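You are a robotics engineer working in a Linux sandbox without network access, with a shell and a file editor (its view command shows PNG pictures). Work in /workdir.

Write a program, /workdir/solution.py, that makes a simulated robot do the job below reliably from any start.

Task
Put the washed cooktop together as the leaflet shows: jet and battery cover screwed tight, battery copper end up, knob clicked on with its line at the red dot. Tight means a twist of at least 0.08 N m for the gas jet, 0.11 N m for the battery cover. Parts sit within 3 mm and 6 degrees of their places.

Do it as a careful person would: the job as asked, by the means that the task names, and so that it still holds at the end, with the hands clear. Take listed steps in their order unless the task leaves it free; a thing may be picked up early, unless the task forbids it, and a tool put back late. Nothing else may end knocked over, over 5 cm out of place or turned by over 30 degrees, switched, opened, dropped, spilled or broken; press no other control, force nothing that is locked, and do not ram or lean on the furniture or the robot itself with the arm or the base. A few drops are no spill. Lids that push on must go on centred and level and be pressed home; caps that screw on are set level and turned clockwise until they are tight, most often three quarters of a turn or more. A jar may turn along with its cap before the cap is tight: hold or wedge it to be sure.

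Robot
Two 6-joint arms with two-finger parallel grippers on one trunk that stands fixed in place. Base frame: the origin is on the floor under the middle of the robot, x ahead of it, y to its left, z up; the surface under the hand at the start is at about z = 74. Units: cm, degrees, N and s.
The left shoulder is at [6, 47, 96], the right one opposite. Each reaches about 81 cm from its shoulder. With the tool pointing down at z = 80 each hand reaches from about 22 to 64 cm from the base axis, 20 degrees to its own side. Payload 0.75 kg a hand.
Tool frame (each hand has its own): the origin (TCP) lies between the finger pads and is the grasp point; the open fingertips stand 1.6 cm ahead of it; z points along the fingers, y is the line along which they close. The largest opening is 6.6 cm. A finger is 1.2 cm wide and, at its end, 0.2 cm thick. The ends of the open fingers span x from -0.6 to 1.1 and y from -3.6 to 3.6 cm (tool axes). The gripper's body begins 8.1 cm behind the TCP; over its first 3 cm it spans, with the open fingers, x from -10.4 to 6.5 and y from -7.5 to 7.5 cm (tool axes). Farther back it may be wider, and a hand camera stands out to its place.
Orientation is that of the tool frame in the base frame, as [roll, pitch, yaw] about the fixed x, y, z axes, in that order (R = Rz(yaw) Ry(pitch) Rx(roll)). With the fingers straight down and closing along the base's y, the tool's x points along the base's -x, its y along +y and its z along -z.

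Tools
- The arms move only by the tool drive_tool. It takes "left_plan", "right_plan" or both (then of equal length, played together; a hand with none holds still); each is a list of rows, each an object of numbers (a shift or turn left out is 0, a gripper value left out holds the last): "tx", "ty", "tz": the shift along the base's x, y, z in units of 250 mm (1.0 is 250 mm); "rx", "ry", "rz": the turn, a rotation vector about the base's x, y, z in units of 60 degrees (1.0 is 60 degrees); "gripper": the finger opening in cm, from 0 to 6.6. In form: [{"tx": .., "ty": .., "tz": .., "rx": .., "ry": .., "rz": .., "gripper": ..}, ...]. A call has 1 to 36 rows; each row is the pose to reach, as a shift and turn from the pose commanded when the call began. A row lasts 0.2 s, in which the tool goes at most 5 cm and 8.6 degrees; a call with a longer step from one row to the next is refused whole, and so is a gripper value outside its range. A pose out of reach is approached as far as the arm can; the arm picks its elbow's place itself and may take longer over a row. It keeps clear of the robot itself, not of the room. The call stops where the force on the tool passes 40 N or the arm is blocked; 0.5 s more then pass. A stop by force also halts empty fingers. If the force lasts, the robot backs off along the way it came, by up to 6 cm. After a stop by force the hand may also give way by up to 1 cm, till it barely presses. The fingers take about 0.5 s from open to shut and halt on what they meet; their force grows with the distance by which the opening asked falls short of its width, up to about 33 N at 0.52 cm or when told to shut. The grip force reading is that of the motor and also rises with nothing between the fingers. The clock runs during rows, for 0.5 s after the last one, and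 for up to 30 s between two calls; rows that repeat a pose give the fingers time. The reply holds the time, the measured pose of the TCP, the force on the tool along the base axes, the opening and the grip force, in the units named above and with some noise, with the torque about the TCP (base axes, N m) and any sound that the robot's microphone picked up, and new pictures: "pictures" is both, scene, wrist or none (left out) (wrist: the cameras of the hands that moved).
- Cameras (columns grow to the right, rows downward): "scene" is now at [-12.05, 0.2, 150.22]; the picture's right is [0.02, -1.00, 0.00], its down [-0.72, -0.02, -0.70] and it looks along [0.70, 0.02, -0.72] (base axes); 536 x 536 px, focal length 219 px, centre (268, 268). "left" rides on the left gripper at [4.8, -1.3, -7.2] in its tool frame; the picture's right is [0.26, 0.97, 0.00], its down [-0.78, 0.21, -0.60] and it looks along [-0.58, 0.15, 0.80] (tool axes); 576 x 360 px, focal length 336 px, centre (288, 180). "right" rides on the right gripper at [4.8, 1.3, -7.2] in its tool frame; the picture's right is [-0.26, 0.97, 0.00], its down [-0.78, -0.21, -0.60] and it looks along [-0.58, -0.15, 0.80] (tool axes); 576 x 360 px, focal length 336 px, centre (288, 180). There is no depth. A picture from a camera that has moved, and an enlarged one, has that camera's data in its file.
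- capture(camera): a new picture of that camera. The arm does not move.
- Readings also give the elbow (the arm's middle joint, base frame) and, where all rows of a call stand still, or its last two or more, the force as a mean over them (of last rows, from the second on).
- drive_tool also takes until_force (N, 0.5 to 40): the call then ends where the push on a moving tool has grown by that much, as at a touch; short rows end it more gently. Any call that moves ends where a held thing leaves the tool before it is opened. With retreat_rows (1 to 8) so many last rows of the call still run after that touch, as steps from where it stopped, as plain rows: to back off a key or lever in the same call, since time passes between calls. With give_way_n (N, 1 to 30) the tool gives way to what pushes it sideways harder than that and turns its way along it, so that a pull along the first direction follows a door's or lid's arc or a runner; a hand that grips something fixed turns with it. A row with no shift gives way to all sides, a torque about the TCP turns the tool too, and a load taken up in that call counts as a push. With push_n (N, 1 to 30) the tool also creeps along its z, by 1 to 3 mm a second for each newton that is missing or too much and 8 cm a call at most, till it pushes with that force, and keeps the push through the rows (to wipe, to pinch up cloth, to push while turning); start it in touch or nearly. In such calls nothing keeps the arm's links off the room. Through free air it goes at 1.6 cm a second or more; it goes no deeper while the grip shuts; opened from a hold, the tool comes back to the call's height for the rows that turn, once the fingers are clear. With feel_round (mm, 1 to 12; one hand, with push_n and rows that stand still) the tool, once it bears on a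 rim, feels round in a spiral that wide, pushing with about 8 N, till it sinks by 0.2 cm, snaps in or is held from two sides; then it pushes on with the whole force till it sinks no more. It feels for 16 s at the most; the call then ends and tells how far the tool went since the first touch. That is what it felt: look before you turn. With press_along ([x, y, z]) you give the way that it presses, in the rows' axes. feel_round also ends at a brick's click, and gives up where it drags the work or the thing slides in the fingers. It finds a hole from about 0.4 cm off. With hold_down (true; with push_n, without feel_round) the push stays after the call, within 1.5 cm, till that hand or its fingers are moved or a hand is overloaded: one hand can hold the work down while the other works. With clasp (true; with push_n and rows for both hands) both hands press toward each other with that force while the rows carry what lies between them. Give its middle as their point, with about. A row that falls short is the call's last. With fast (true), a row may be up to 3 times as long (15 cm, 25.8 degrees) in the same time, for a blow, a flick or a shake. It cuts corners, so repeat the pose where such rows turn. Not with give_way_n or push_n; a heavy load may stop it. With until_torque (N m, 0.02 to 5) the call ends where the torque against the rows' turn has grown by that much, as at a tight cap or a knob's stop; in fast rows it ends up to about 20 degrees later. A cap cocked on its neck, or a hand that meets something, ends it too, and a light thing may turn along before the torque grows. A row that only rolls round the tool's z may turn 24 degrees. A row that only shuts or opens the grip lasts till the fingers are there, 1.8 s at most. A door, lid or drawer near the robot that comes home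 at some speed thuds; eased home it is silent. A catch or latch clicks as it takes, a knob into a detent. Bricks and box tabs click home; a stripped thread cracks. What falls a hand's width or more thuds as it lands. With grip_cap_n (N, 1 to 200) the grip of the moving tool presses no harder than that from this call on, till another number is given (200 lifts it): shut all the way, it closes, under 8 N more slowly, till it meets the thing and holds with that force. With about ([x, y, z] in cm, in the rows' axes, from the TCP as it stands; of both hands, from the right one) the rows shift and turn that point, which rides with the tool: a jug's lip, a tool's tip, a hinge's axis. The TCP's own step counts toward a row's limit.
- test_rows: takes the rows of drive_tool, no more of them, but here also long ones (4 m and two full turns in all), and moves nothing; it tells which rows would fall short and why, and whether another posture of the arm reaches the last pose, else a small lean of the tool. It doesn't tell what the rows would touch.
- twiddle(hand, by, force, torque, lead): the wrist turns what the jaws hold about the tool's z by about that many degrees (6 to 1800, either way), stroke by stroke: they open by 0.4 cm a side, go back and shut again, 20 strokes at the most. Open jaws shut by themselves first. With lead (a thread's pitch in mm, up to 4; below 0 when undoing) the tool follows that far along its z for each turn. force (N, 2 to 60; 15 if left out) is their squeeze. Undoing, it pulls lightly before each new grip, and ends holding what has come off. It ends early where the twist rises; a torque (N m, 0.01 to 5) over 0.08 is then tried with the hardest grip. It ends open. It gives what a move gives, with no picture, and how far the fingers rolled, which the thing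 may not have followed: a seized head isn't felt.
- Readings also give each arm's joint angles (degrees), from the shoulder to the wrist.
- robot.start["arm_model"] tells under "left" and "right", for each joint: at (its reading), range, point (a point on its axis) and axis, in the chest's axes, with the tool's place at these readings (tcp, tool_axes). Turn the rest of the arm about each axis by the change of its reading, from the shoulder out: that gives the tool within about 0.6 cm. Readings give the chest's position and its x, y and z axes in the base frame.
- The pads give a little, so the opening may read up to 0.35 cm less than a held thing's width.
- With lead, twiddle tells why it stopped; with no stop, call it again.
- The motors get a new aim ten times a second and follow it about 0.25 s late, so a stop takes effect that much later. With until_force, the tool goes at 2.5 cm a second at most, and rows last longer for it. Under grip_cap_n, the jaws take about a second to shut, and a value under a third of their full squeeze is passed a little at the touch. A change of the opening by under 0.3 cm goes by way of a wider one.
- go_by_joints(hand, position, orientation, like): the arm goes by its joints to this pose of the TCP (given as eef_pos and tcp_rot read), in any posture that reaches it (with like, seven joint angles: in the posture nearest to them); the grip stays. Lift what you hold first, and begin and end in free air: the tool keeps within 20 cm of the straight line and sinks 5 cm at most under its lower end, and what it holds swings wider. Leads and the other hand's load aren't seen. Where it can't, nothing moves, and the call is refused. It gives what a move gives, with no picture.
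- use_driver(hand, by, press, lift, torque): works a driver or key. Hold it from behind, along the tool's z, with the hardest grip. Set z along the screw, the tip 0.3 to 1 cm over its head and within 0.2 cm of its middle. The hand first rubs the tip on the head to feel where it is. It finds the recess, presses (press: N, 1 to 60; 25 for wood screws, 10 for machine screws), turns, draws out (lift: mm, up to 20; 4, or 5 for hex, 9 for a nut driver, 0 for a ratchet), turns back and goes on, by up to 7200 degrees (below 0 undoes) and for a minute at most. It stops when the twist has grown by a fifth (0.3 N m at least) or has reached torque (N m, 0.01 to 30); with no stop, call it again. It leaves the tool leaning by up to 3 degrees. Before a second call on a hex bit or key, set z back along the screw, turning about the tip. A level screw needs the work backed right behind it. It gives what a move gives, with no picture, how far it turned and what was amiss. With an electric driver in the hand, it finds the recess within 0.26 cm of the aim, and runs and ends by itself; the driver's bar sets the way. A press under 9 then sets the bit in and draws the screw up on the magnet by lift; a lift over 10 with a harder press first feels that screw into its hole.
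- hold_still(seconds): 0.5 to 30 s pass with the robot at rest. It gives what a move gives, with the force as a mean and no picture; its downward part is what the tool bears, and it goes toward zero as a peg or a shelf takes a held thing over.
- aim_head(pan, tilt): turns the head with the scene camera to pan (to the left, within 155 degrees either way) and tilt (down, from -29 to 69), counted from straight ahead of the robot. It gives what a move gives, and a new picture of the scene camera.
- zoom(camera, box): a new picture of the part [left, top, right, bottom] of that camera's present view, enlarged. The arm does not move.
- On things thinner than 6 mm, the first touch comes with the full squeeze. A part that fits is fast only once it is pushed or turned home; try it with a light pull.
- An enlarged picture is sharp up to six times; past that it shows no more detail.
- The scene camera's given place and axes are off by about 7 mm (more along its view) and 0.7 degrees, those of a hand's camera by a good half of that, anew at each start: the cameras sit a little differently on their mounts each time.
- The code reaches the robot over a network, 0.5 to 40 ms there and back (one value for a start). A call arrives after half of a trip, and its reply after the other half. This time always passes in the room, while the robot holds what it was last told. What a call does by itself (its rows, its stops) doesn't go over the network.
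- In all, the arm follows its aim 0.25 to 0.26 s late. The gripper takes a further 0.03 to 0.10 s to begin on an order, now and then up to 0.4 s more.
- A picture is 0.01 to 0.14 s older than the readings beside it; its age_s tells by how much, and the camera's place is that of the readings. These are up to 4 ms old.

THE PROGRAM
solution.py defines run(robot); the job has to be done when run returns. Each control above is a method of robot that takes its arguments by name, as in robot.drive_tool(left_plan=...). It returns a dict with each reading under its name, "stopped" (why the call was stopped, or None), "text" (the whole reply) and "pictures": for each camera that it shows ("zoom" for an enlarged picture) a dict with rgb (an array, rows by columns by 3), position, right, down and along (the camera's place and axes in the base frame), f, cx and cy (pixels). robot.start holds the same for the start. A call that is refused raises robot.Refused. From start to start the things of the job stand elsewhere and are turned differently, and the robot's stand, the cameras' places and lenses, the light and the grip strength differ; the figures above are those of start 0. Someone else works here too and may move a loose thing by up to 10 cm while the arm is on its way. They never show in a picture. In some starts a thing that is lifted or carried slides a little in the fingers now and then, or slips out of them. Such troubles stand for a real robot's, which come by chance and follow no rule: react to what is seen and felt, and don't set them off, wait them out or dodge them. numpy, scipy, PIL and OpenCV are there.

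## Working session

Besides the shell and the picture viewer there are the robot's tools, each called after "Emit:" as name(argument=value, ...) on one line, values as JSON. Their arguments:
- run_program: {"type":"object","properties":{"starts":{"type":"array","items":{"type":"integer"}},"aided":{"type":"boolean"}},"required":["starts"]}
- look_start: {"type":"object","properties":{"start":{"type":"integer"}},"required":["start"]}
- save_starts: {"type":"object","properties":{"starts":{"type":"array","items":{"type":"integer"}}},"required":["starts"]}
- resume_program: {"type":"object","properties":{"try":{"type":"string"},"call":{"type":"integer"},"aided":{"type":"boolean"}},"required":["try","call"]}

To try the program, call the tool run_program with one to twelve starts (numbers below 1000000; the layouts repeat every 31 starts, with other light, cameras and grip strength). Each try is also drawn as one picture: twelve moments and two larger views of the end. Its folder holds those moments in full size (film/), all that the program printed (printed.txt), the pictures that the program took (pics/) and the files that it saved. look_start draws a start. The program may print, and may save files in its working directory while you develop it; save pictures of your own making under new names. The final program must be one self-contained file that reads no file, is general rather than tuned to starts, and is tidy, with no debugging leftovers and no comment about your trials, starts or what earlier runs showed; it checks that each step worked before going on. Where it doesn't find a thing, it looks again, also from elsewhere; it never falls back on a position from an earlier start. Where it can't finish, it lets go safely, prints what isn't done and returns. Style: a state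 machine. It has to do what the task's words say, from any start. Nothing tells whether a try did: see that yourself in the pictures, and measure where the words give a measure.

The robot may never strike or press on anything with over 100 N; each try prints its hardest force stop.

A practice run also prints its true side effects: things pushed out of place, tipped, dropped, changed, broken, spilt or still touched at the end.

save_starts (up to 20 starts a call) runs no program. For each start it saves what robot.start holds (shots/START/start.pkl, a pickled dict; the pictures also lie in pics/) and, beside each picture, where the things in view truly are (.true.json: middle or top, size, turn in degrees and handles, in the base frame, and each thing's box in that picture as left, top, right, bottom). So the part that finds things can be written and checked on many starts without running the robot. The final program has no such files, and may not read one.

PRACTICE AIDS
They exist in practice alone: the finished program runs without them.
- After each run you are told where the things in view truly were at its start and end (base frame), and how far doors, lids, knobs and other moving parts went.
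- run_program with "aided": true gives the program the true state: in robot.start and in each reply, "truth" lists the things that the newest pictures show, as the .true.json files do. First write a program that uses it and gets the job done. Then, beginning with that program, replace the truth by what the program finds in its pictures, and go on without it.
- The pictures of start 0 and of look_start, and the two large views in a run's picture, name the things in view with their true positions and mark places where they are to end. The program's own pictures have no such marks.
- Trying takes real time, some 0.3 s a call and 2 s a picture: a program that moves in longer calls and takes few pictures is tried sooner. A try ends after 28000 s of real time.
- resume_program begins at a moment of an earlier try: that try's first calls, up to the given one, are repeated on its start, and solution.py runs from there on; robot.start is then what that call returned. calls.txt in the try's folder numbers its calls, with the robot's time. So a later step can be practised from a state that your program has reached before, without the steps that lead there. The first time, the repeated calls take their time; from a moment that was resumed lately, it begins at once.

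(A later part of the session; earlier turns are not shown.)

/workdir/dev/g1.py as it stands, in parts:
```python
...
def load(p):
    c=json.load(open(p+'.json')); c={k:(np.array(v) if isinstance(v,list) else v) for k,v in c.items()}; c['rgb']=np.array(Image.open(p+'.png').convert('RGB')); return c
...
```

```bash
cd /workdir && cat dev/vis0.py dev/g2.py dev/g3.py dev/g6.py dev/g7.py
```

```text
import numpy as np, cv2
from scipy.spatial.transform import Rotation as Rot
from scipy.spatial import ConvexHull
def T_(R=None,p=(0,0,0)):
    T=np.eye(4)
    if R is not None: T[:3,:3]=R
    T[:3,3]=p; return T
def app(T,P): return np.asarray(P,float)@T[:3,:3].T+T[:3,3]
def inv(T): return T_(T[:3,:3].T,-T[:3,:3].T@T[:3,3])
def expT(x): return T_(Rot.from_rotvec(x[3:]).as_matrix(),x[:3])
def camT(c): return T_(np.column_stack([c['right'],c['down'],c['along']]),c['position'])
def lathe(profile,n=48,at=(0,0,0)):
    a=np.arange(n)*2*np.pi/n; m=len(profile)
    V=np.array([[max(r,1e-4)*np.cos(t),max(r,1e-4)*np.sin(t),z] for r,z in profile for t in a])+at
    F=[]
    for i in range(m):
        k=(i+1)%m
        for j in range(n):
            l=(j+1)%n
            F+=[(i*n+j,i*n+l,k*n+l),(i*n+j,k*n+l,k*n+j)]
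    return V,np.array(F)
def loft(rings):
    n=len(rings[0]); m=len(rings); V=np.concatenate(rings).astype(float); F=[]
    for i in range(m):
        k=(i+1)%m
        for j in range(n):
            l=(j+1)%n
            F+=[(i*n+j,i*n+l,k*n+l),(i*n+j,k*n+l,k*n+j)]
    return V,np.array(F)
def rect(a,b,z,c=(0,0)): return np.array([[-a,-b,z],[a,-b,z],[a,b,z],[-a,b,z]])+[c[0],c[1],0]
def box(a,b,z0,z1,c=(0,0)): return loft([rect(1e-4,1e-4,z0,c),rect(a,b,z0,c),rect(a,b,z1,c),rect(1e-4,1e-4,z1,c)])
def moved(part,T): return app(T,part[0]),part[1]
class Mesh:
    def __init__(s,parts,topo=None):
        s.V=np.concatenate([p[0] for p in parts])
        if topo is not None: s.__dict__.update({k:v for k,v in topo.__dict__.items() if k!='V'}); return
        o=np.cumsum([0]+[len(p[0]) for p in parts])
        s.F=np.concatenate([p[1]+k for p,k in zip(parts,o)])
        s.part=np.concatenate([np.full(len(p[1]),i) for i,p in enumerate(parts)])
        N=np.cross(s.V[s.F[:,1]]-s.V[s.F[:,0]],s.V[s.F[:,2]]-s.V[s.F[:,0]]); s.N=N/(np.linalg.norm(N,axis=1)[:,None]+1e-30)
        d={}
        for f,t in enumerate(s.F):
            for k in range(3): d.setdefault(tuple(sorted((t[k],t[(k+1)%3]))),[]).append(f)
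        E=np.array([k+tuple(v) for k,v in d.items() if len(v)==2])
        c=(s.N[E[:,2]]*s.N[E[:,3]]).sum(1); L=np.linalg.norm(s.V[E[:,0]]-s.V[E[:,1]],axis=1)
        ok=(c<0.99999)&(L>2e-3); s.E=E[ok]; s.sharp=c[ok]<0.88
def cast(D,tri):
    a,b,c=tri[:,0],tri[:,1],tri[:,2]
    n=np.cross(b-a,c-a); det=(n*a).sum(1); k=np.where(det<-1e-7)[0]
    a,b,c,n,det=a[k],b[k],c[k],n[k],det[k]
    ins=(D@np.cross(a,b).T<=0)&(D@np.cross(b,c).T<=0)&(D@np.cross(c,a).T<=0)
    with np.errstate(all='ignore'): t=np.where(ins,det/(D@n.T),np.inf)
    t[t<=0]=np.inf
    if t.shape[1]==0: return np.full(len(D),np.inf),np.full(len(D),-1)
    j=t.argmin(1); z=t[np.arange(len(D)),j]
    return z,np.where(np.isfinite(z),k[j],-1)
def px(c,P): return np.stack([c['cx']+c['f']*P[...,0]/P[...,2],c['cy']+c['f']*P[...,1]/P[...,2]],-1)
def samples(mesh,T,c,occ=(),gap=5):
    V=app(T,mesh.V); N=mesh.N@T[:3,:3].T; E=mesh.E
    f0=(N[E[:,2]]*V[E[:,0]]).sum(1)<0; f1=(N[E[:,3]]*V[E[:,0]]).sum(1)<0
    e=np.where(((f0!=f1)|(mesh.sharp&f0))&(V[E[:,0],2]>.5)&(V[E[:,1],2]>.5))[0]
    L=np.minimum(np.linalg.norm(px(c,V[E[e,0]])-px(c,V[E[e,1]]),axis=1),2000)/gap
    cum=np.concatenate([[0],np.cumsum(L)]); s=np.arange(.5,cum[-1]); k=np.searchsorted(cum,s)-1
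    t=(s-cum[k])/L[k]; e=e[k]
    A,B=V[E[e,0]],V[E[e,1]]; t=t*A[:,2]/(t*A[:,2]+(1-t)*B[:,2])
    P=A+(B-A)*t[:,None]; u=px(c,P); d=px(c,B)-px(c,A); d/=np.linalg.norm(d,axis=1)[:,None]
    H,W=c['rgb'].shape[:2]; ok=(u[:,0]>3)&(u[:,0]<W-3)&(u[:,1]>3)&(u[:,1]<H-3)
    e,t,P,u,d=e[ok],t[ok],P[ok],u[ok],d[ok]
    tri=np.concatenate([V[mesh.F]]+list(occ))
    z,_=cast(P/P[:,2:],tri); ok=z>P[:,2]-0.04
    return e[ok],t[ok],u[ok],np.stack([-d[ok,1],d[ok,0]],1)
def points(mesh,e,t): return mesh.V[mesh.E[e,0]]*(1-t[:,None])+mesh.V[mesh.E[e,1]]*t[:,None]
def prep(c,sig=0.6):
    if 'L' not in c: c['L']=cv2.GaussianBlur(c['rgb'].astype(np.float32),(0,0),sig)
    return c['L']
def search(c,u,n,L,K=4,thr=0.012):
    I=prep(c); s=np.arange(-L-2,L+2.01,0.5); tg=np.stack([n[:,1],-n[:,0]],1); pr=0
    for k in(-1.5,0,1.5):
        X=(u[:,None]+s[None,:,None]*n[:,None]+k*tg[:,None]-0.5).astype(np.float32)
        pr=pr+cv2.remap(I,X[...,0],X[...,1],cv2.INTER_LINEAR,borderMode=cv2.BORDER_REPLICATE)/3
    g=np.linalg.norm(pr[:,4:]-pr[:,:-4],axis=2)/2/1.73; s=s[2:-2]
    rel=g/(pr[:,2:-2].mean(2)+25)
    pk=(g[:,1:-1]>g[:,:-2])&(g[:,1:-1]>=g[:,2:])&(rel[:,1:-1]>thr)
    sc=np.where(pk,rel[:,1:-1],0); j=np.argsort(-sc,1)[:,:K]; i=np.arange(len(u))[:,None]
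    a,b,d=g[i,j],g[i,j+1],g[i,j+2]
    off=s[j+1]+0.25*(a-d)/np.minimum(a-2*b+d,-1e-9); st=sc[i,j]
    off[(st<0.25*st[:,:1])|(st==0)]=np.nan
    return off,st
def draw(c,mesh,T,occ=(),scale=2,col=(0,255,0),im=None,gap=3):
    if im is None: im=cv2.resize((255*(c['rgb']/255.)**0.65).astype(np.uint8),None,fx=scale,fy=scale,interpolation=cv2.INTER_CUBIC)
    e,t,u,n=samples(mesh,T,c,occ,gap)
    for p in u*scale: im[int(p[1]),int(p[0])]=col; im[int(p[1])-1,int(p[0])]=col
    return im
def fit(build,par,free,views,Ls=(12,6,3,2),sig=None,verbose=True):
    """views: list of dict(c,T (model->cam),dof basis 6xk, occ). Adjusts par and T."""
    for L in Ls:
        m=build(par); dV=[]
        for k in free:
            q=dict(par); q[k]+=1e-3; dV.append(build(q,m))
        nf=len(free); blocks=[]; col=nf
        for v in views:
            c=v['c']; e,t,u,n=samples(m,v['T'],c,v.get('occ',()),4)
            B=v.get('dof',np.eye(6))
            if len(e)==0: col+=B.shape[1]; continue
            off,st=search(c,u,n,L); P=points(m,e,t); Q=app(v['T'],P)
            G=np.stack([n[:,0]/Q[:,2],n[:,1]/Q[:,2],-(n*Q[:,:2]).sum(1)/Q[:,2]**2],1)*c['f']@v['T'][:3,:3]
            Jp=np.stack([((points(d,e,t)-P)*G).sum(1)/1e-3 for d in dV],1) if nf else np.zeros((len(e),0))
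            blocks.append((v,col,B,Jp,np.hstack([G,np.cross(P,G)])@B,off)); col+=B.shape[1]
        J=np.zeros((sum(len(b[3]) for b in blocks),col)); r0=0
        for v,c0,B,Jp,Jx,off in blocks:
            J[r0:r0+len(Jp),:nf]=Jp; J[r0:r0+len(Jp),c0:c0+B.shape[1]]=Jx; r0+=len(Jp)
        off=np.concatenate([b[5] for b in blocks]); x=np.zeros(col)
        for it,sg in enumerate(np.geomspace(max(L/1.5,1),max(L/5,0.7),8)):
            r=off-(J@x)[:,None]; r=np.where(np.isnan(r),1e3,r); r=r[np.arange(len(r)),np.abs(r).argmin(1)]
            w=1/(1+(r/sg)**2)**2
            Hh=J.T@(J*w[:,None])+np.diag([30.]*nf+[1e-1]*(col-nf))
            x=x+np.linalg.solve(Hh,J.T@(w*r)-np.r_[30*x[:nf],np.zeros(col-nf)])
        for k,d in zip(free,x): par[k]+=d
        r0=0
        for v,c0,B,Jp,Jx,_ in blocks:
            v['T']=v['T']@expT(B@x[c0:c0+B.shape[1]]); rr=r[r0:r0+len(Jp)]; r0+=len(Jp)
            v['inl']=np.mean(np.abs(rr)<1.0); v['n']=len(rr); v['med']=np.median(np.abs(rr))
    if verbose:
        sd=np.sqrt(np.diag(np.linalg.inv(Hh)))
        print({k:(round(float(par[k]),3),round(float(s),3)) for k,s in zip(free,sd)}); print([(v.get('n'),round(float(v.get('inl',0)),2),round(float(v.get('med',0)),2)) for v in views])
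def omaps(c,sig=1.5):
    if 'O' not in c:
        I=np.log(cv2.GaussianBlur(c['rgb'].astype(np.float32),(0,0),1.0)+12)
        gx=cv2.Sobel(I,-1,1,0)/8; gy=cv2.Sobel(I,-1,0,1)/8; O=[]
        for a in np.arange(8)*np.pi/8:
            g=np.linalg.norm(gx*np.cos(a)+gy*np.sin(a),axis=2); h=np.linalg.norm(-gx*np.sin(a)+gy*np.cos(a),axis=2)
            g=np.maximum(g-h,0); g=g/(g+0.06)
            g=cv2.GaussianBlur(cv2.dilate(g.astype(np.float32),np.ones((3,3))),(0,0),sig)
            O.append(g-cv2.blur(g,(25,25))*0.7)
        c['O']=O
    return c['O']
def coarse(c,mesh,T,occ=(),R=50,rolls=(-6,-3,0,3,6),scales=(0.94,1,1.06),mask=None):
    O=omaps(c); pad=R+60
    O=[np.pad(o*(1 if mask is None else mask),pad) for o in O]
    e,t,u,n=samples(mesh,T,c,occ,5); Q=app(T,points(mesh,e,t)); ctr=Q.mean(0); ax=ctr/np.linalg.norm(ctr); best=(-1e9,)
    for ro in rolls:
        for sc in scales:
            D=T_(Rot.from_rotvec(ax*np.radians(ro)).as_matrix(),ctr*(sc-1)); uu=px(c,app(D,Q))
            b=np.round((np.arctan2(n[:,1],n[:,0])+np.radians(ro))/(np.pi/8)).astype(int)%8; S=0
            for (x,y),k in zip(np.clip(uu.astype(int)+pad,R,[O[0].shape[1]-R-1,O[0].shape[0]-R-1]),b): S=S+O[k][y-R:y+R+1:2,x-R:x+R+1:2]
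            j=np.unravel_index(S.argmax(),S.shape)
            if S[j]>best[0]: best=(S[j],D,np.array([j[1]*2-R,j[0]*2-R]))
    u0=px(c,ctr)+best[2]; a2=np.array([(u0[0]-c['cx'])/c['f'],(u0[1]-c['cy'])/c['f'],1]); a2/=np.linalg.norm(a2)
    return T_(Rot.from_rotvec(np.cross(ax,a2)).as_matrix())@best[1]@T,best[0]/len(u)
from g1 import *
import pickle
from mont import mont
def cook(p,topo=None):
    parts=[box(15,12.5,-p['th'],0,(-p['bx'],0)),
      lathe([(p['ri'],0.01),(p['ro'],0.01),(p['ro'],p['rh']),(p['ri']+p['rc'],p['rh']),(p['ri'],p['rh']-p['rc'])]),
      lathe([(0,0.01),(p['sr'],0.01),(p['sr'],p['sh']),(0,p['sh'])],16),
      lathe([(0,0.01),(p['kr'],0.01),(p['kr'],p['kh']),(0,p['kh'])],16,(p['kx'],p['ky'],0)),
      lathe([(0,0.0),(p['dr'],0.0),(p['dr'],.012),(0,.012)],16,(p['dx'],p['ky'],0)),
      lathe([(p['wi'],0.01),(p['wo'],0.01),(p['wo'],p['wh']),(p['wi'],p['wh'])],32,(p['wx'],p['wy'],0))]
    for k in range(5):
        parts.append(moved(loft([rect(p['ia'],p['ib'],.01),rect(p['oa'],p['ob'],.01),rect(p['oa'],p['ob'],p['oh']),rect(p['ia'],p['ib'],p['oh'])]),T_(Rz(72*k))@T_(p=(p['R'],0,0))))
    return Mesh(parts,topo)
par=dict(th=2.4,bx=3.5,ri=2.15,ro=2.55,rh=.8,rc=.1,sr=.28,sh=.8,kr=.3,kh=1.4,kx=-14,ky=-7,dx=-11.1,dr=.35,wi=.8,wo=1.1,wh=1.2,wx=-14,wy=7,ia=.95,ib=.6,oa=1.25,ob=.9,oh=2,R=9.3)
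def fingermask(c):
    return None
if __name__=='__main__':
    c=load('runs/004_start0/pics/003_zoom')
    W=T_(Rz(0),(47.56,.72,80.3)); T=inv(camT(c))@W; m=cook(par)
    views=[dict(c=c,T=T)]
    fit(cook,par,[],views,(6,3))
    st,log=pickle.load(open('runs/007_start0/log.pkl','rb'))
    W=T_(Rz(-1),(45.65,-1.63,80.6))
    for nm,k,r in log:
        if r.get('pictures') and k.get('pictures') and 'gripper' not in list(k.values())[0][0]:
            h=list(r['pictures'])[0]; c=r['pictures'][h]
            T,sc=coarse(c,m,inv(camT(c))@W); views.append(dict(c=c,T=T,h=h,r=r))
    fit(cook,par,[],views,(8,4))
    good=[v for v in views if v['inl']>.25]
    fit(cook,par,list(par),good,(5,4,3,2,2))
    m=cook(par)
    mont([draw(v['c'],m,v['T'],scale=1)[:360] for v in views[:12]],'/tmp/a.png',3)
    pickle.dump((par,[v['T'] for v in views]),open('/tmp/cook.pkl','wb'))
from g2 import *
par,_=pickle.load(open('/tmp/cook.pkl','rb')); m=cook(par)
out={}
allv=[]
for run,W in(('runs/007_start0',T_(Rz(-1),(45.65,-1.63,80.8))),('runs/007_start16',T_(Rz(0),(54.65,-1.5,80.8)))):
    st,log=pickle.load(open(run+'/log.pkl','rb')); views=[]
    for nm,k,r in log:
        if r.get('pictures') and k.get('pictures') and 'gripper' not in list(k.values())[0][0]:
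            h=list(r['pictures'])[0]; c=r['pictures'][h]
            T=inv(camT(c))@W
            if views and views[-1]['h']==h:
                g=max([v for v in views if v['h']==h],key=lambda v:v['inl']); T2=g['D']@T
            else: T2=T
            best=None
            for Ti in(T,T2):
                Tn,sc=coarse(c,m,Ti); v=dict(c=c,T=Tn,h=h,r=r)
                fit(cook,par,[],[v],(12,8,6,4,3,2),verbose=False)
                if best is None or v['inl']>best['inl']: best=v
                if v['inl']>.65: break
            best['D']=best['T']@inv(T); views.append(best); c.pop('O')
    out[run]=(st,W,views); allv+=views
good=[v for v in allv if v['inl']>.55]
print(len(good),len(allv))
fit(cook,par,list(par),good[::2],(3,2,2,2),verbose=True)
fit(cook,par,[],good,(2,2),verbose=False)
for v in allv: v['c'].pop('L',None)
pickle.dump((par,out),open('dev/cookviews.pkl','wb'))
from g4 import *
def nominal(h):
    s=-1 if h=='left' else 1
    M=np.array([[-0.26*s,0.97,0],[-0.78,-0.21*s,-0.6],[-0.577,-0.153*s,0.802]]).T; U,_,V=np.linalg.svd(M)
    return T_(U@V,[4.8,1.3*s,-7.25])
CAM={}
def calib(st,W,views,h):
    am=st['arm_model'][h]; rows=[]
    for v in views:
        if v['h']!=h or v['inl']<.55: continue
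        r=v['r']; q=np.array(r[h+'_joint angles'])[IDX]; Tr=T_(rpy(r[h+'_tcp_rot']),r[h+'_eef_pos'])
        Tf,ax,pt=fk(am,q,True); rows.append((q,inv(Tf)@Tr,W@inv(v['T']),torques(Tf,ax,pt)))
    S=T_(p=am['point'][1])@T_(p=(0,0,96))
    def mk(x): return expT(np.r_[x[:3],np.radians(x[3:])])
    def res(x):
        o=[]
        for q,D,Ct,tau in rows:
            P=S@mk(x[12:18])@inv(S)@fk(am,q+x[:6]+x[18:24]*tau)@D@nominal(h)@mk(x[6:12])
            o.append(np.r_[P[:3,3]-Ct[:3,3],np.degrees(logr(P[:3,:3]@Ct[:3,:3].T))])
        return np.array(o)
    s=least_squares(lambda x:np.r_[(res(x)*[30,30,30,15,15,15]).ravel(),x[:6]/2,x[6:9]/.4,x[9:12]/.4,x[12:15]/.3,x[15:]/.2],np.zeros(24))
    x=s.x; print(h,'rms',res(x).std(0),'dq',x[:6],'mount',x[6:12],'base',x[12:18],'k',x[18:])
    def cam(r):
        q=np.array(r[h+'_joint angles'])[IDX]; Tr=T_(rpy(r[h+'_tcp_rot']),r[h+'_eef_pos']); Tf,ax,pt=fk(am,q,True)
        return S@mk(x[12:18])@inv(S)@fk(am,q+x[:6]+x[18:24]*torques(Tf,ax,pt))@inv(Tf)@Tr@nominal(h)@mk(x[6:12])
    CAM[h]=cam
    return nominal(h)@mk(x[6:12])
def finger(p,g,topo=None):
    parts=[]
    for s in(1,-1):
        def sec(z,a,b,i,o):
            r=np.array([[a,i,z],[b,i,z],[b,o,z],[a,o,z]])+[0,g/2,0]
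            return r if s>0 else (r*[1,-1,1])[::-1]
        A=sec(p['z1'],p['a1'],p['b1'],p['i1'],p['o1']);B=sec(p['z0'],p['a0'],p['b0'],p['i0'],p['o0'])
        parts.append(loft([A*1e-4+A.mean(0)*(1-1e-4),A,B,B*1e-4+B.mean(0)*(1-1e-4)]))
    return Mesh(parts,topo)
if __name__=='__main__':
    sets=[]
    for run,(st,W,views) in out.items():
        _,log=pickle.load(open(run+'/log.pkl','rb'))
        for h in('right','left'):
            X=calib(st,W,views,h); print('   cam in tool',X[:3,3])
            pics=[(r[h+'_grip_width'],r['pictures'][h]) for nm,k,r in log if k.get('pictures') and h+'_plan' in k and 'gripper' in k[h+'_plan'][0]]
            sets.append([h,X,pics])
    pickle.dump(sets,open('dev/fsets.pkl','wb'))
    h,X,pics=sets[0]
    def ray(u,y):
        c=pics[0][1]; d=X[:3,:3]@[(u[0]/1.3-288)/336.2,(u[1]/1.3-180)/336.2,1]; o=X[:3,3]; return o+d*(y-o[1])/d[1]
    for u,y in[((243,209),-3.3),((259,239),-3.3),((521,143),3.3),((521,176),3.3),((224,468),-3.3),((683,468),3.3),((80,372),-3.3),((930-748,353),-1.75),((1310-748,292),1.75),((245,822-468),-1)]: print(u,ray(u,y))
from g6 import *
sets=pickle.load(open('dev/fsets.pkl','rb'))
fp=dict(z0=1.6,a0=-.2,b0=.8,i0=0,o0=.12,z1=-4.2,a1=-1.6,b1=2.3,i1=0,o1=1.9)
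free=['a0','b0','i0','o0','a1','b1','i1','o1']
Ts=[inv(s[1]) for s in sets]
# pre-align on silhouettes
for L in(30,20,14,10,6,4,3,2,2,2):
    rows=[];offs=[]
    fr=free if L<=10 else []
    for si,(h,X,pics) in enumerate(sets):
        for g,c in pics[:5]:
            m=finger(fp,g); e,t,u,n=samples(m,Ts[si],c,(),4)
            P=points(m,e,t); Q=app(Ts[si],P)
            # silhouette samples only
            tri=app(Ts[si],m.V)[m.F]; hit=[np.isfinite(cast(np.c_[(u+s*1.5*n-[c['cx'],c['cy']])/c['f'],np.ones(len(u))],tri)[0]) for s in(1,-1)]
            ok=(hit[0]!=hit[1])&(P[:,2]>-3.3); e,t,u,n,P,Q=e[ok],t[ok],u[ok],n[ok],P[ok],Q[ok]
            off,st=search(c,u,n,L,K=2)
            G=np.stack([n[:,0]/Q[:,2],n[:,1]/Q[:,2],-(n*Q[:,:2]).sum(1)/Q[:,2]**2],1)*c['f']@Ts[si][:3,:3]
            J=np.zeros((len(e),8+24))
            for i,k in enumerate(fr):
                q=dict(fp);q[k]+=1e-3; J[:,i]=((points(finger(q,g,m),e,t)-P)*G).sum(1)/1e-3
            J[:,8+6*si:14+6*si]=np.hstack([G,np.cross(P,G)]); rows.append(J); offs.append(off[:,0])
    J=np.concatenate(rows); off=np.nan_to_num(np.concatenate(offs),nan=1e3); x=np.zeros(32)
    x0=np.concatenate([np.zeros(8)]+[np.r_[(s[1]@T)[:3,3],logr((s[1]@T)[:3,:3])] for s,T in zip(sets,Ts)])
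    lam=np.r_[[10]*8,([100]*3+[3e4]*3)*4]
    for sg in np.geomspace(L,max(L/4,.6),8):
        r=off-J@x; w=1/(1+(r/sg)**2)**2
        x+=np.linalg.solve(J.T@(J*w[:,None])+np.diag(lam),J.T@(w*r)-lam*(x+x0))
    for k,d in zip(fr,x): fp[k]+=d
    Ts=[T@expT(x[8+6*i:14+6*i]) for i,T in enumerate(Ts)]
print(np.median(abs(r)),{k:round(float(v),3) for k,v in fp.items()})
for s,T in zip(sets,Ts):
    D=s[1]@T; print(s[0],D[:3,3],np.degrees(logr(D[:3,:3])))
mont([draw(sets[a][2][b][1],finger(fp,sets[a][2][b][0]),Ts[a],scale=1) for a,b in[(0,0),(0,3),(1,1),(2,2),(2,5),(3,0)]],'/tmp/a.png',3)
```

View /workdir/start0/pics/000_scene.png

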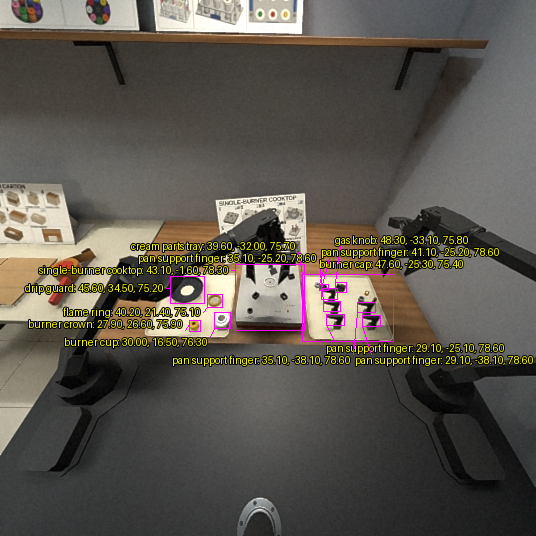

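```bash
cd /workdir && ls runs runs/004_start0/pics runs/006_start0/pics runs/005_start0/pics 2>/dev/null; cat dev/g9.py dev/g1.py dev/mont.py; cat shots/0/pics/000_scene.true.json | head -60; python3 -c "
import pickle
s=pickle.load(open('shots/0/start.pkl','rb'))
print(s.keys()); print(s['arm_model']); print({k:(v if k!='rgb' else v.shape) for k,v in s['pictures']['scene'].items()})"
```

```text
runs:
002_start1
004_start0
005_start0
006_start0
007_start0
007_start16
008_start16
009_start16
010_start16

runs/004_start0/pics:
000_left.json
000_left.png
000_right.json
000_right.png
000_scene.json
000_scene.png
001_left.json
001_left.png
001_scene.json
001_scene.png
002_zoom.json
002_zoom.png
003_zoom.json
003_zoom.png
004_zoom.json
004_zoom.png
005_zoom.json
005_zoom.png

runs/005_start0/pics:
000_left.json
000_left.png
000_right.json
000_right.png
000_scene.json
000_scene.png
004_zoom.json
004_zoom.png
006_zoom.json
006_zoom.png
009_zoom.json
009_zoom.png
011_right.json
011_right.png
013_right.json
013_right.png
016_right.json
016_right.png
018_right.json
018_right.png
021_right.json
021_right.png
024_right.json
024_right.png
026_right.json
026_right.png

runs/006_start0/pics:
000_left.json
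000_left.png
000_right.json
000_right.png
000_scene.json
000_scene.png
006_right.json
006_right.png
007_zoom.json
007_zoom.png
013_right.json
013_right.png
014_zoom.json
014_zoom.png
020_right.json
020_right.png
021_zoom.json
021_zoom.png
027_right.json
027_right.png
028_zoom.json
028_zoom.png
034_right.json
034_right.png
035_zoom.json
035_zoom.png
041_right.json
041_right.png
042_zoom.json
042_zoom.png
048_right.json
048_right.png
049_zoom.json
049_zoom.png
054_right.json
054_right.png
055_zoom.json
055_zoom.png
061_right.json
061_right.png
062_zoom.json
062_zoom.png
068_right.json
068_right.png
069_zoom.json
069_zoom.png
075_right.json
075_right.png
076_zoom.json
076_zoom.png
080_right.json
080_right.png
081_zoom.json
081_zoom.png
082_right.json
082_right.png
083_zoom.json
083_zoom.png
084_right.json
084_right.png
085_zoom.json
085_zoom.png
086_right.json
086_right.png
088_zoom.json
088_zoom.png
089_right.json
089_right.png
090_zoom.json
090_zoom.png
091_right.json
091_right.png
092_zoom.json
092_zoom.png
098_left.json
098_left.png
099_zoom.json
099_zoom.png
105_left.json
105_left.png
106_zoom.json
106_zoom.png
111_left.json
111_left.png
112_zoom.json
112_zoom.png
118_left.json
118_left.png
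119_zoom.json
119_zoom.png
125_left.json
125_left.png
126_zoom.json
126_zoom.png
132_left.json
132_left.png
133_zoom.json
133_zoom.png
139_left.json
139_left.png
140_zoom.json
140_zoom.png
146_left.json
146_left.png
147_zoom.json
147_zoom.png
153_left.json
153_left.png
154_zoom.json
154_zoom.png
160_left.json
160_left.png
161_zoom.json
161_zoom.png
166_left.json
166_left.png
167_zoom.json
167_zoom.png
from g2 import *
np.set_printoptions(precision=2,suppress=True,linewidth=180)
V=pickle.load(open('dev/closeups.pkl','rb'))
def L(f,n=48): return lambda p,topo=None: Mesh([lathe(f(p),n)],topo)
def knob(p,topo=None): return Mesh([lathe([(0,0),(2.1,0),(2.1,p['h']),(0,p['h'])]),box(p['a'],p['b'],p['h']+.01,2.8),box(p['ll'],p['lw'],2.801,2.815,(p['lc'],0))],topo)
def sup(p,topo=None):
    def yz(x,w,z0,z1): return np.array([[x,-w,z0],[x,w,z0],[x,w,z1],[x,-w,z1]])
    A=yz(p['a'],.5,p['z0'],8.4);B=yz(p['len'],p['w'],p['z1'],p['z2'])
    return Mesh([box(p['a'],.5,0,8.4),loft([A*1e-4+A.mean(0)*.9999,A,B,B*1e-4+B.mean(0)*.9999]),
       loft([rect(p['ia'],p['ib'],0),rect(p['oa'],p['ob'],0),rect(p['oa'],p['ob'],p['oh']),rect(p['ia'],p['ib'],p['oh'])])],topo)
P={
'cup':(L(lambda p:[(p['ri'],0),(p['rb'],0),(p['rb'],p['z1']),(2.9,p['z1']),(2.9,p['z2']),(p['rs'],p['z2']),(p['rs'],3.8-p['c']),(p['rs']-p['c'],3.8),(p['ri']+p['c2'],3.8),(p['ri'],3.8-p['c2'])]),dict(ri=1.3,rb=2,z1=2.2,z2=3.2,rs=2,c=.15,c2=.12),(30,16.5,74.4),0,['cup','cup2','crown2','cup_w','cup2_w','crown2_w']),
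'crown':(L(lambda p:[(p['ri'],0),(p['rb'],0),(p['rb'],p['z1']),(1.7,p['z1']),(1.7,3),(p['ri']+p['c'],3),(p['ri'],3-p['c'])]),dict(ri=.55,rb=1.2,z1=.8,c=.12),(27.9,26.6,74.4),0,['crown','crown2','crown_w','crown2_w']),
'ring':(L(lambda p:[(p['ri'],0),(2.9,0),(2.9,p['h']),(p['ri'],p['h'])]),dict(ri=2.1,h=1.4),(40.2,21.4,74.4),0,['ring','ring2']),
'guard':(L(lambda p:[(p['ri'],0),(p['rb'],0),(p['ro'],p['h']),(p['rt'],p['h']),(p['rf'],p['t']),(p['ri'],p['t'])],96),dict(ri=2.75,rb=6.9,ro=7.2,rt=6.9,rf=6.6,t=.2,h=1.7),(45.6,34.5,74.4),0,['guard','guard2']),
'cover':(L(lambda p:[(0,0),(p['r'],0),(p['r'],p['z']),(p['r2'],2.6),(0,2.6)]),dict(r=1.45,z=2.4,r2=1.3),(48.9,48.2,74),0,['cover']),
'jet':(L(lambda p:[(0,0),(p['r'],0),(p['r'],p['z']),(0,2.0)]),dict(r=.88,z=1.8),(45.4,-43.9,74.4),0,['jet','bat']),
'bat':(L(lambda p:[(0,0),(p['r'],0),(p['r'],p['z']),(p['r2'],p['z']),(p['r2'],5),(0,5)]),dict(r=.7,z=4.9,r2=.27),(39.6,-44.3,74.4),0,['bat','jet_w']),
'holder':(L(lambda p:[(p['ri'],0),(p['r'],0),(p['r'],p['z']),(p['ri'],p['z'])]),dict(r=1.2,z=2,ri=.85),(41.1,-40,74.4),0,['bat','jet_w','bat_w']),
'knob':(knob,dict(h=.6,a=2.0,b=.6,ll=.7,lw=.15,lc=1.2),(48.3,-33.1,74.4),59,['knob','knob2']),
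'sup':(sup,dict(a=.8,z0=6.4,len=5.4,w=.5,z1=7.4,z2=8.3,ia=.95,ib=.62,oa=1.25,ob=.92,oh=2.2),(29.1,-27.4,74.4),90,['sup','sup_w']),
'sup2':(sup,dict(a=.8,z0=6.4,len=5.4,w=.5,z1=7.4,z2=8.3,ia=.95,ib=.62,oa=1.25,ob=.92,oh=2.2),(41.1,-27.4,74.4),90,['sup2','sup2_w','cap_w','knob_w']),
}
ims=[]
for n,(b,p,pos,yaw,vs) in P.items():
    views=[]
    for v in vs:
        c,C=V[v]; T=inv(C)@T_(Rz(yaw),pos)
        T2,sc=coarse(c,b(p),T,R=36,rolls=(0,),scales=(1,))
        T=T_(p=T2[:3,3]-T[:3,3])@T
        views.append(dict(c=c,T=T,dof=np.eye(6)[:,[0,1,5] if n in('knob','sup','sup2') else [0,1]]))
    print('==',n)
    fit(b,p,[],views,(10,6),verbose=False); fit(b,p,list(p),views,(10,8,6,4,3,3,2))
    print([(V[k][1]@v['T'])[:3,3] for k,v in zip(vs,views)])
    for v in views[:2 if n in('cup','crown','guard','knob') else 1]: ims.append(draw(v['c'],b(p),v['T'],scale=1,gap=5))
mont(ims,'/tmp/a.png',3)
import sys; sys.path.insert(0,'/workdir/dev')
from vis0 import *; from kin import *
import json
from PIL import Image
def load(p):
    c=json.load(open(p+'.json')); c={k:(np.array(v) if isinstance(v,list) else v) for k,v in c.items()}; c['rgb']=np.array(Image.open(p+'.png').convert('RGB')); return c
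if __name__=='__main__':
    c=load('runs/004_start0/pics/003_zoom')
    print({k:v for k,v in c.items() if k!='rgb'})
    obj=np.array([[15,12.5,0],[15,-12.5,0],[-15,-12.5,0],[-15,12.5,0]],float)
    im=np.array([[107,76],[436,84],[469,436],[57,424]],float)
    K=np.array([[c['f'],0,c['cx']],[0,c['f'],c['cy']],[0,0,1]])
    ok,r,t=cv2.solvePnP(obj,im,K,None,flags=cv2.SOLVEPNP_IPPE); T=T_(rv(r.ravel()),t.ravel())
    print(camT(c)@T); print(px(c,app(T,obj))-im)
    def bp(u,z=0):
        Ti=inv(T); d=Ti[:3,:3]@[(u[0]-c['cx'])/c['f'],(u[1]-c['cy'])/c['f'],1]; o=Ti[:3,3]; return (o+d*(z-o[2])/d[2]).round(2)
    for n,u,z in[('ring',(269,189),.6),('dot',(372,331),0),('stem',(374,370),0),('well',(149,356),1.2),('s0',(271,84),2),('s1',(144,144),2),('s2',(182,263),2),('s3',(352,268),2),('s4',(396,152),2),('screw',(121,85),0)]: print(n,bp(u,z))
import sys
from PIL import Image
def mont(files,out,cols=2,scale=1.0):
    ims=[Image.open(f).convert('RGB') if isinstance(f,str) else Image.fromarray(f) for f in files]
    if scale!=1: ims=[i.resize((int(i.width*scale),int(i.height*scale)),Image.LANCZOS) for i in ims]
    w=max(i.width for i in ims);h=max(i.height for i in ims)
    rows=(len(ims)+cols-1)//cols
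    M=Image.new('RGB',(w*cols,h*rows))
    for k,i in enumerate(ims): M.paste(i,((k%cols)*w,(k//cols)*h))
    M.save(out)
if __name__=='__main__':
    mont(sys.argv[4:],sys.argv[1],int(sys.argv[2]),float(sys.argv[3]))
{"time_s": 0.0, "things": [{"name": "single-burner cooktop", "centre": [43.1, -1.6, 78.3], "size": [25.0, 31.9, 8.6], "yaw": -91.0, "tilt": 0, "foot_top_z": [74.0, 82.6], "box": [235, 264, 304, 330]}, {"name": "drip guard", "centre": [45.6, 34.5, 75.2], "size": [14.4, 14.4, 1.7], "yaw": -90.0, "tilt": 0, "foot_top_z": [74.4, 76.1], "box": [170, 276, 204, 303]}, {"name": "burner cup", "centre": [30.0, 16.5, 76.3], "size": [5.8, 5.8, 3.8], "yaw": 104.0, "tilt": 0, "foot_top_z": [74.4, 78.2], "box": [214, 312, 230, 328]}, {"name": "flame ring", "centre": [40.2, 21.4, 75.1], "size": [5.8, 5.8, 1.4], "yaw": 156.0, "tilt": 0, "foot_top_z": [74.4, 75.8], "box": [207, 294, 222, 307]}, {"name": "burner crown", "centre": [27.9, 26.6, 75.9], "size": [3.4, 3.4, 3.0], "yaw": -22.0, "tilt": 0, "foot_top_z": [74.4, 77.4], "box": [189, 320, 200, 331]}, {"name": "burner cap", "centre": [47.6, -25.3, 75.4], "size": [3.8, 3.8, 1.8], "yaw": -48.0, "tilt": 25, "foot_top_z": [73.6, 77.2], "box": [319, 284, 328, 290]}, {"name": "pan support finger", "centre": [29.1, -25.1, 78.6], "size": [6.2, 1.0, 8.4], "yaw": -90.0, "tilt": 1, "foot_top_z": [74.3, 82.8], "box": [326, 314, 344, 325]}, {"name": "pan support finger", "centre": [35.1, -25.2, 78.6], "size": [6.2, 1.0, 8.4], "yaw": -90.0, "tilt": 1, "foot_top_z": [74.3, 82.8], "box": [323, 301, 340, 311]}, {"name": "pan support finger", "centre": [41.1, -25.2, 78.6], "size": [6.2, 1.0, 8.4], "yaw": -90.0, "tilt": 1, "foot_top_z": [74.3, 82.8], "box": [321, 288, 337, 299]}, {"name": "pan support finger", "centre": [29.1, -38.1, 78.6],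 "size": [6.2, 1.0, 8.4], "yaw": -90.0, "tilt": 1, "foot_top_z": [74.3, 82.8], "box": [362, 315, 380, 326]}, {"name": "pan support finger", "centre": [35.1, -38.1, 78.6], "size": [6.2, 1.0, 8.4], "yaw": -90.0, "tilt": 1, "foot_top_z": [74.3, 82.8], "box": [357, 302, 375, 312]}, {"name": "igniter battery", "centre": [39.6, -44.3, 76.9], "size": [1.4, 1.4, 5.0], "yaw": -166.0, "tilt": 0, "foot_top_z": [74.4, 79.4]}, {"name": "gas jet", "centre": [45.4, -43.9, 75.4], "size": [1.8, 1.8, 2.0], "yaw": 144.0, "tilt": 0, "foot_top_z": [74.4, 76.4]}, {"name": "battery cover", "centre": [48.9, 48.2, 75.3], "size": [3.0, 3.0, 2.6], "yaw": -178.0, "tilt": 0, "foot_top_z": [74.0, 76.6]}, {"name": "gas knob", "centre": [48.3, -33.1, 75.8], "size": [4.2, 4.2, 2.8], "yaw": -31.0, "tilt": 0, "foot_top_z": [74.4, 77.2], "box": [335, 282, 346, 292]}, {"name": "cream parts tray", "centre": [39.6, -32.0, 75.7], "size": [31.0, 32.0, 3.4], "yaw": -90.0, "tilt": 0, "foot_top_z": [74.0, 77.4], "box": [302, 274, 393, 341]}]}dict_keys(['stopped', 'text', 'time', 'left_eef_pos', 'left_tcp_rot', 'left_force', 'left_ft_torque', 'left_grip_width', 'left_finger_force', 'left_joint angles', 'left_elbow', 'right_eef_pos', 'right_tcp_rot', 'right_force', 'right_ft_torque', 'right_grip_width', 'right_finger_force', 'right_joint angles', 'right_elbow', 'chest position', 'chest axes', 'head pan, tilt', 'pictures', 'arm_model'])
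{'left': {'at': [64.84, 42.98, 0.0, 32.84, 0.11, 105.21, 64.53], 'range': [[-175.0, 175.0], [-104.0, 70.0], [0.0, 0.0], [2.0, 178.0], [-175.0, 175.0], [-105.0, 126.0], [-175.0, 175.0]], 'point': [[6.0, 47.0, -4.81], [6.0, 47.0, 0.0], [6.0, 47.0, 0.0], [16.55, 24.54, 17.89], [24.79, 6.99, 22.79], [28.92, -1.78, 25.24], [28.82, -1.62, 14.77]], 'axis': [[0.0, 0.0, -1.0], [0.9051, 0.4252, 0.0], [0.0, 0.0, 0.0], [0.9051, 0.4252, 0.0], [-0.4122, 0.8775, -0.245], [0.9053, 0.4248, -0.0019], [0.0093, -0.0154, 0.9998]], 'slides': [False, False, False, False, False, False, False], 'tcp': [28.74, -1.47, 5.27], 'tool_axes': [[-1.0, 0.005, 0.0086], [0.0051, 0.9999, 0.0154], [-0.0085, 0.0154, -0.9998]]}, 'right': {'at': [16.52, -15.52, 0.0, 112.52, 0.09, 83.72, 16.4], 'range': [[-175.0, 175.0], [-104.0, 70.0], [0.0, 0.0], [2.0, 178.0], [-175.0, 175.0], [-105.0, 126.0], [-175.0, 175.0]], 'point': [[6.0, -47.0, -4.8], [6.0, -47.0, 0.0], [6.0, -47.0, 0.0], [3.8, -47.65, 30.5], [22.84, -42.01, 28.06], [32.35, -39.19, 26.84], [32.22, -39.21, 16.37]], 'axis': [[0.0, 0.0, 1.0], [-0.2843, 0.9587, 0.0], [0.0, 0.0, 0.0], [-0.2843, 0.9587, 0.0], [0.9516, 0.2822, -0.1218], [-0.2841, 0.9588, 0.0015], [-0.0125, -0.0021, -0.9999]], 'slides': [False, False, False, False, False, False, False], 'tcp': [32.11, -39.23, 6.87], 'tool_axes': [[-0.9999, -0.0011, 0.0117], [-0.0011, 1.0, -0.0021], [-0.0117, -0.0021, -0.9999]]}}
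{'position': array([-12.05,   0.2 , 150.22]), 'right': array([ 0.0232, -0.9997,  0.    ]), 'down': array([-0.7153, -0.0166, -0.6987]), 'along': array([ 0.6985,  0.0162, -0.7154]), 'f': 219.1, 'cx': 268.0, 'cy': 268.0, 'age_s': 0.088, 'rgb': (536, 536, 3)}
```

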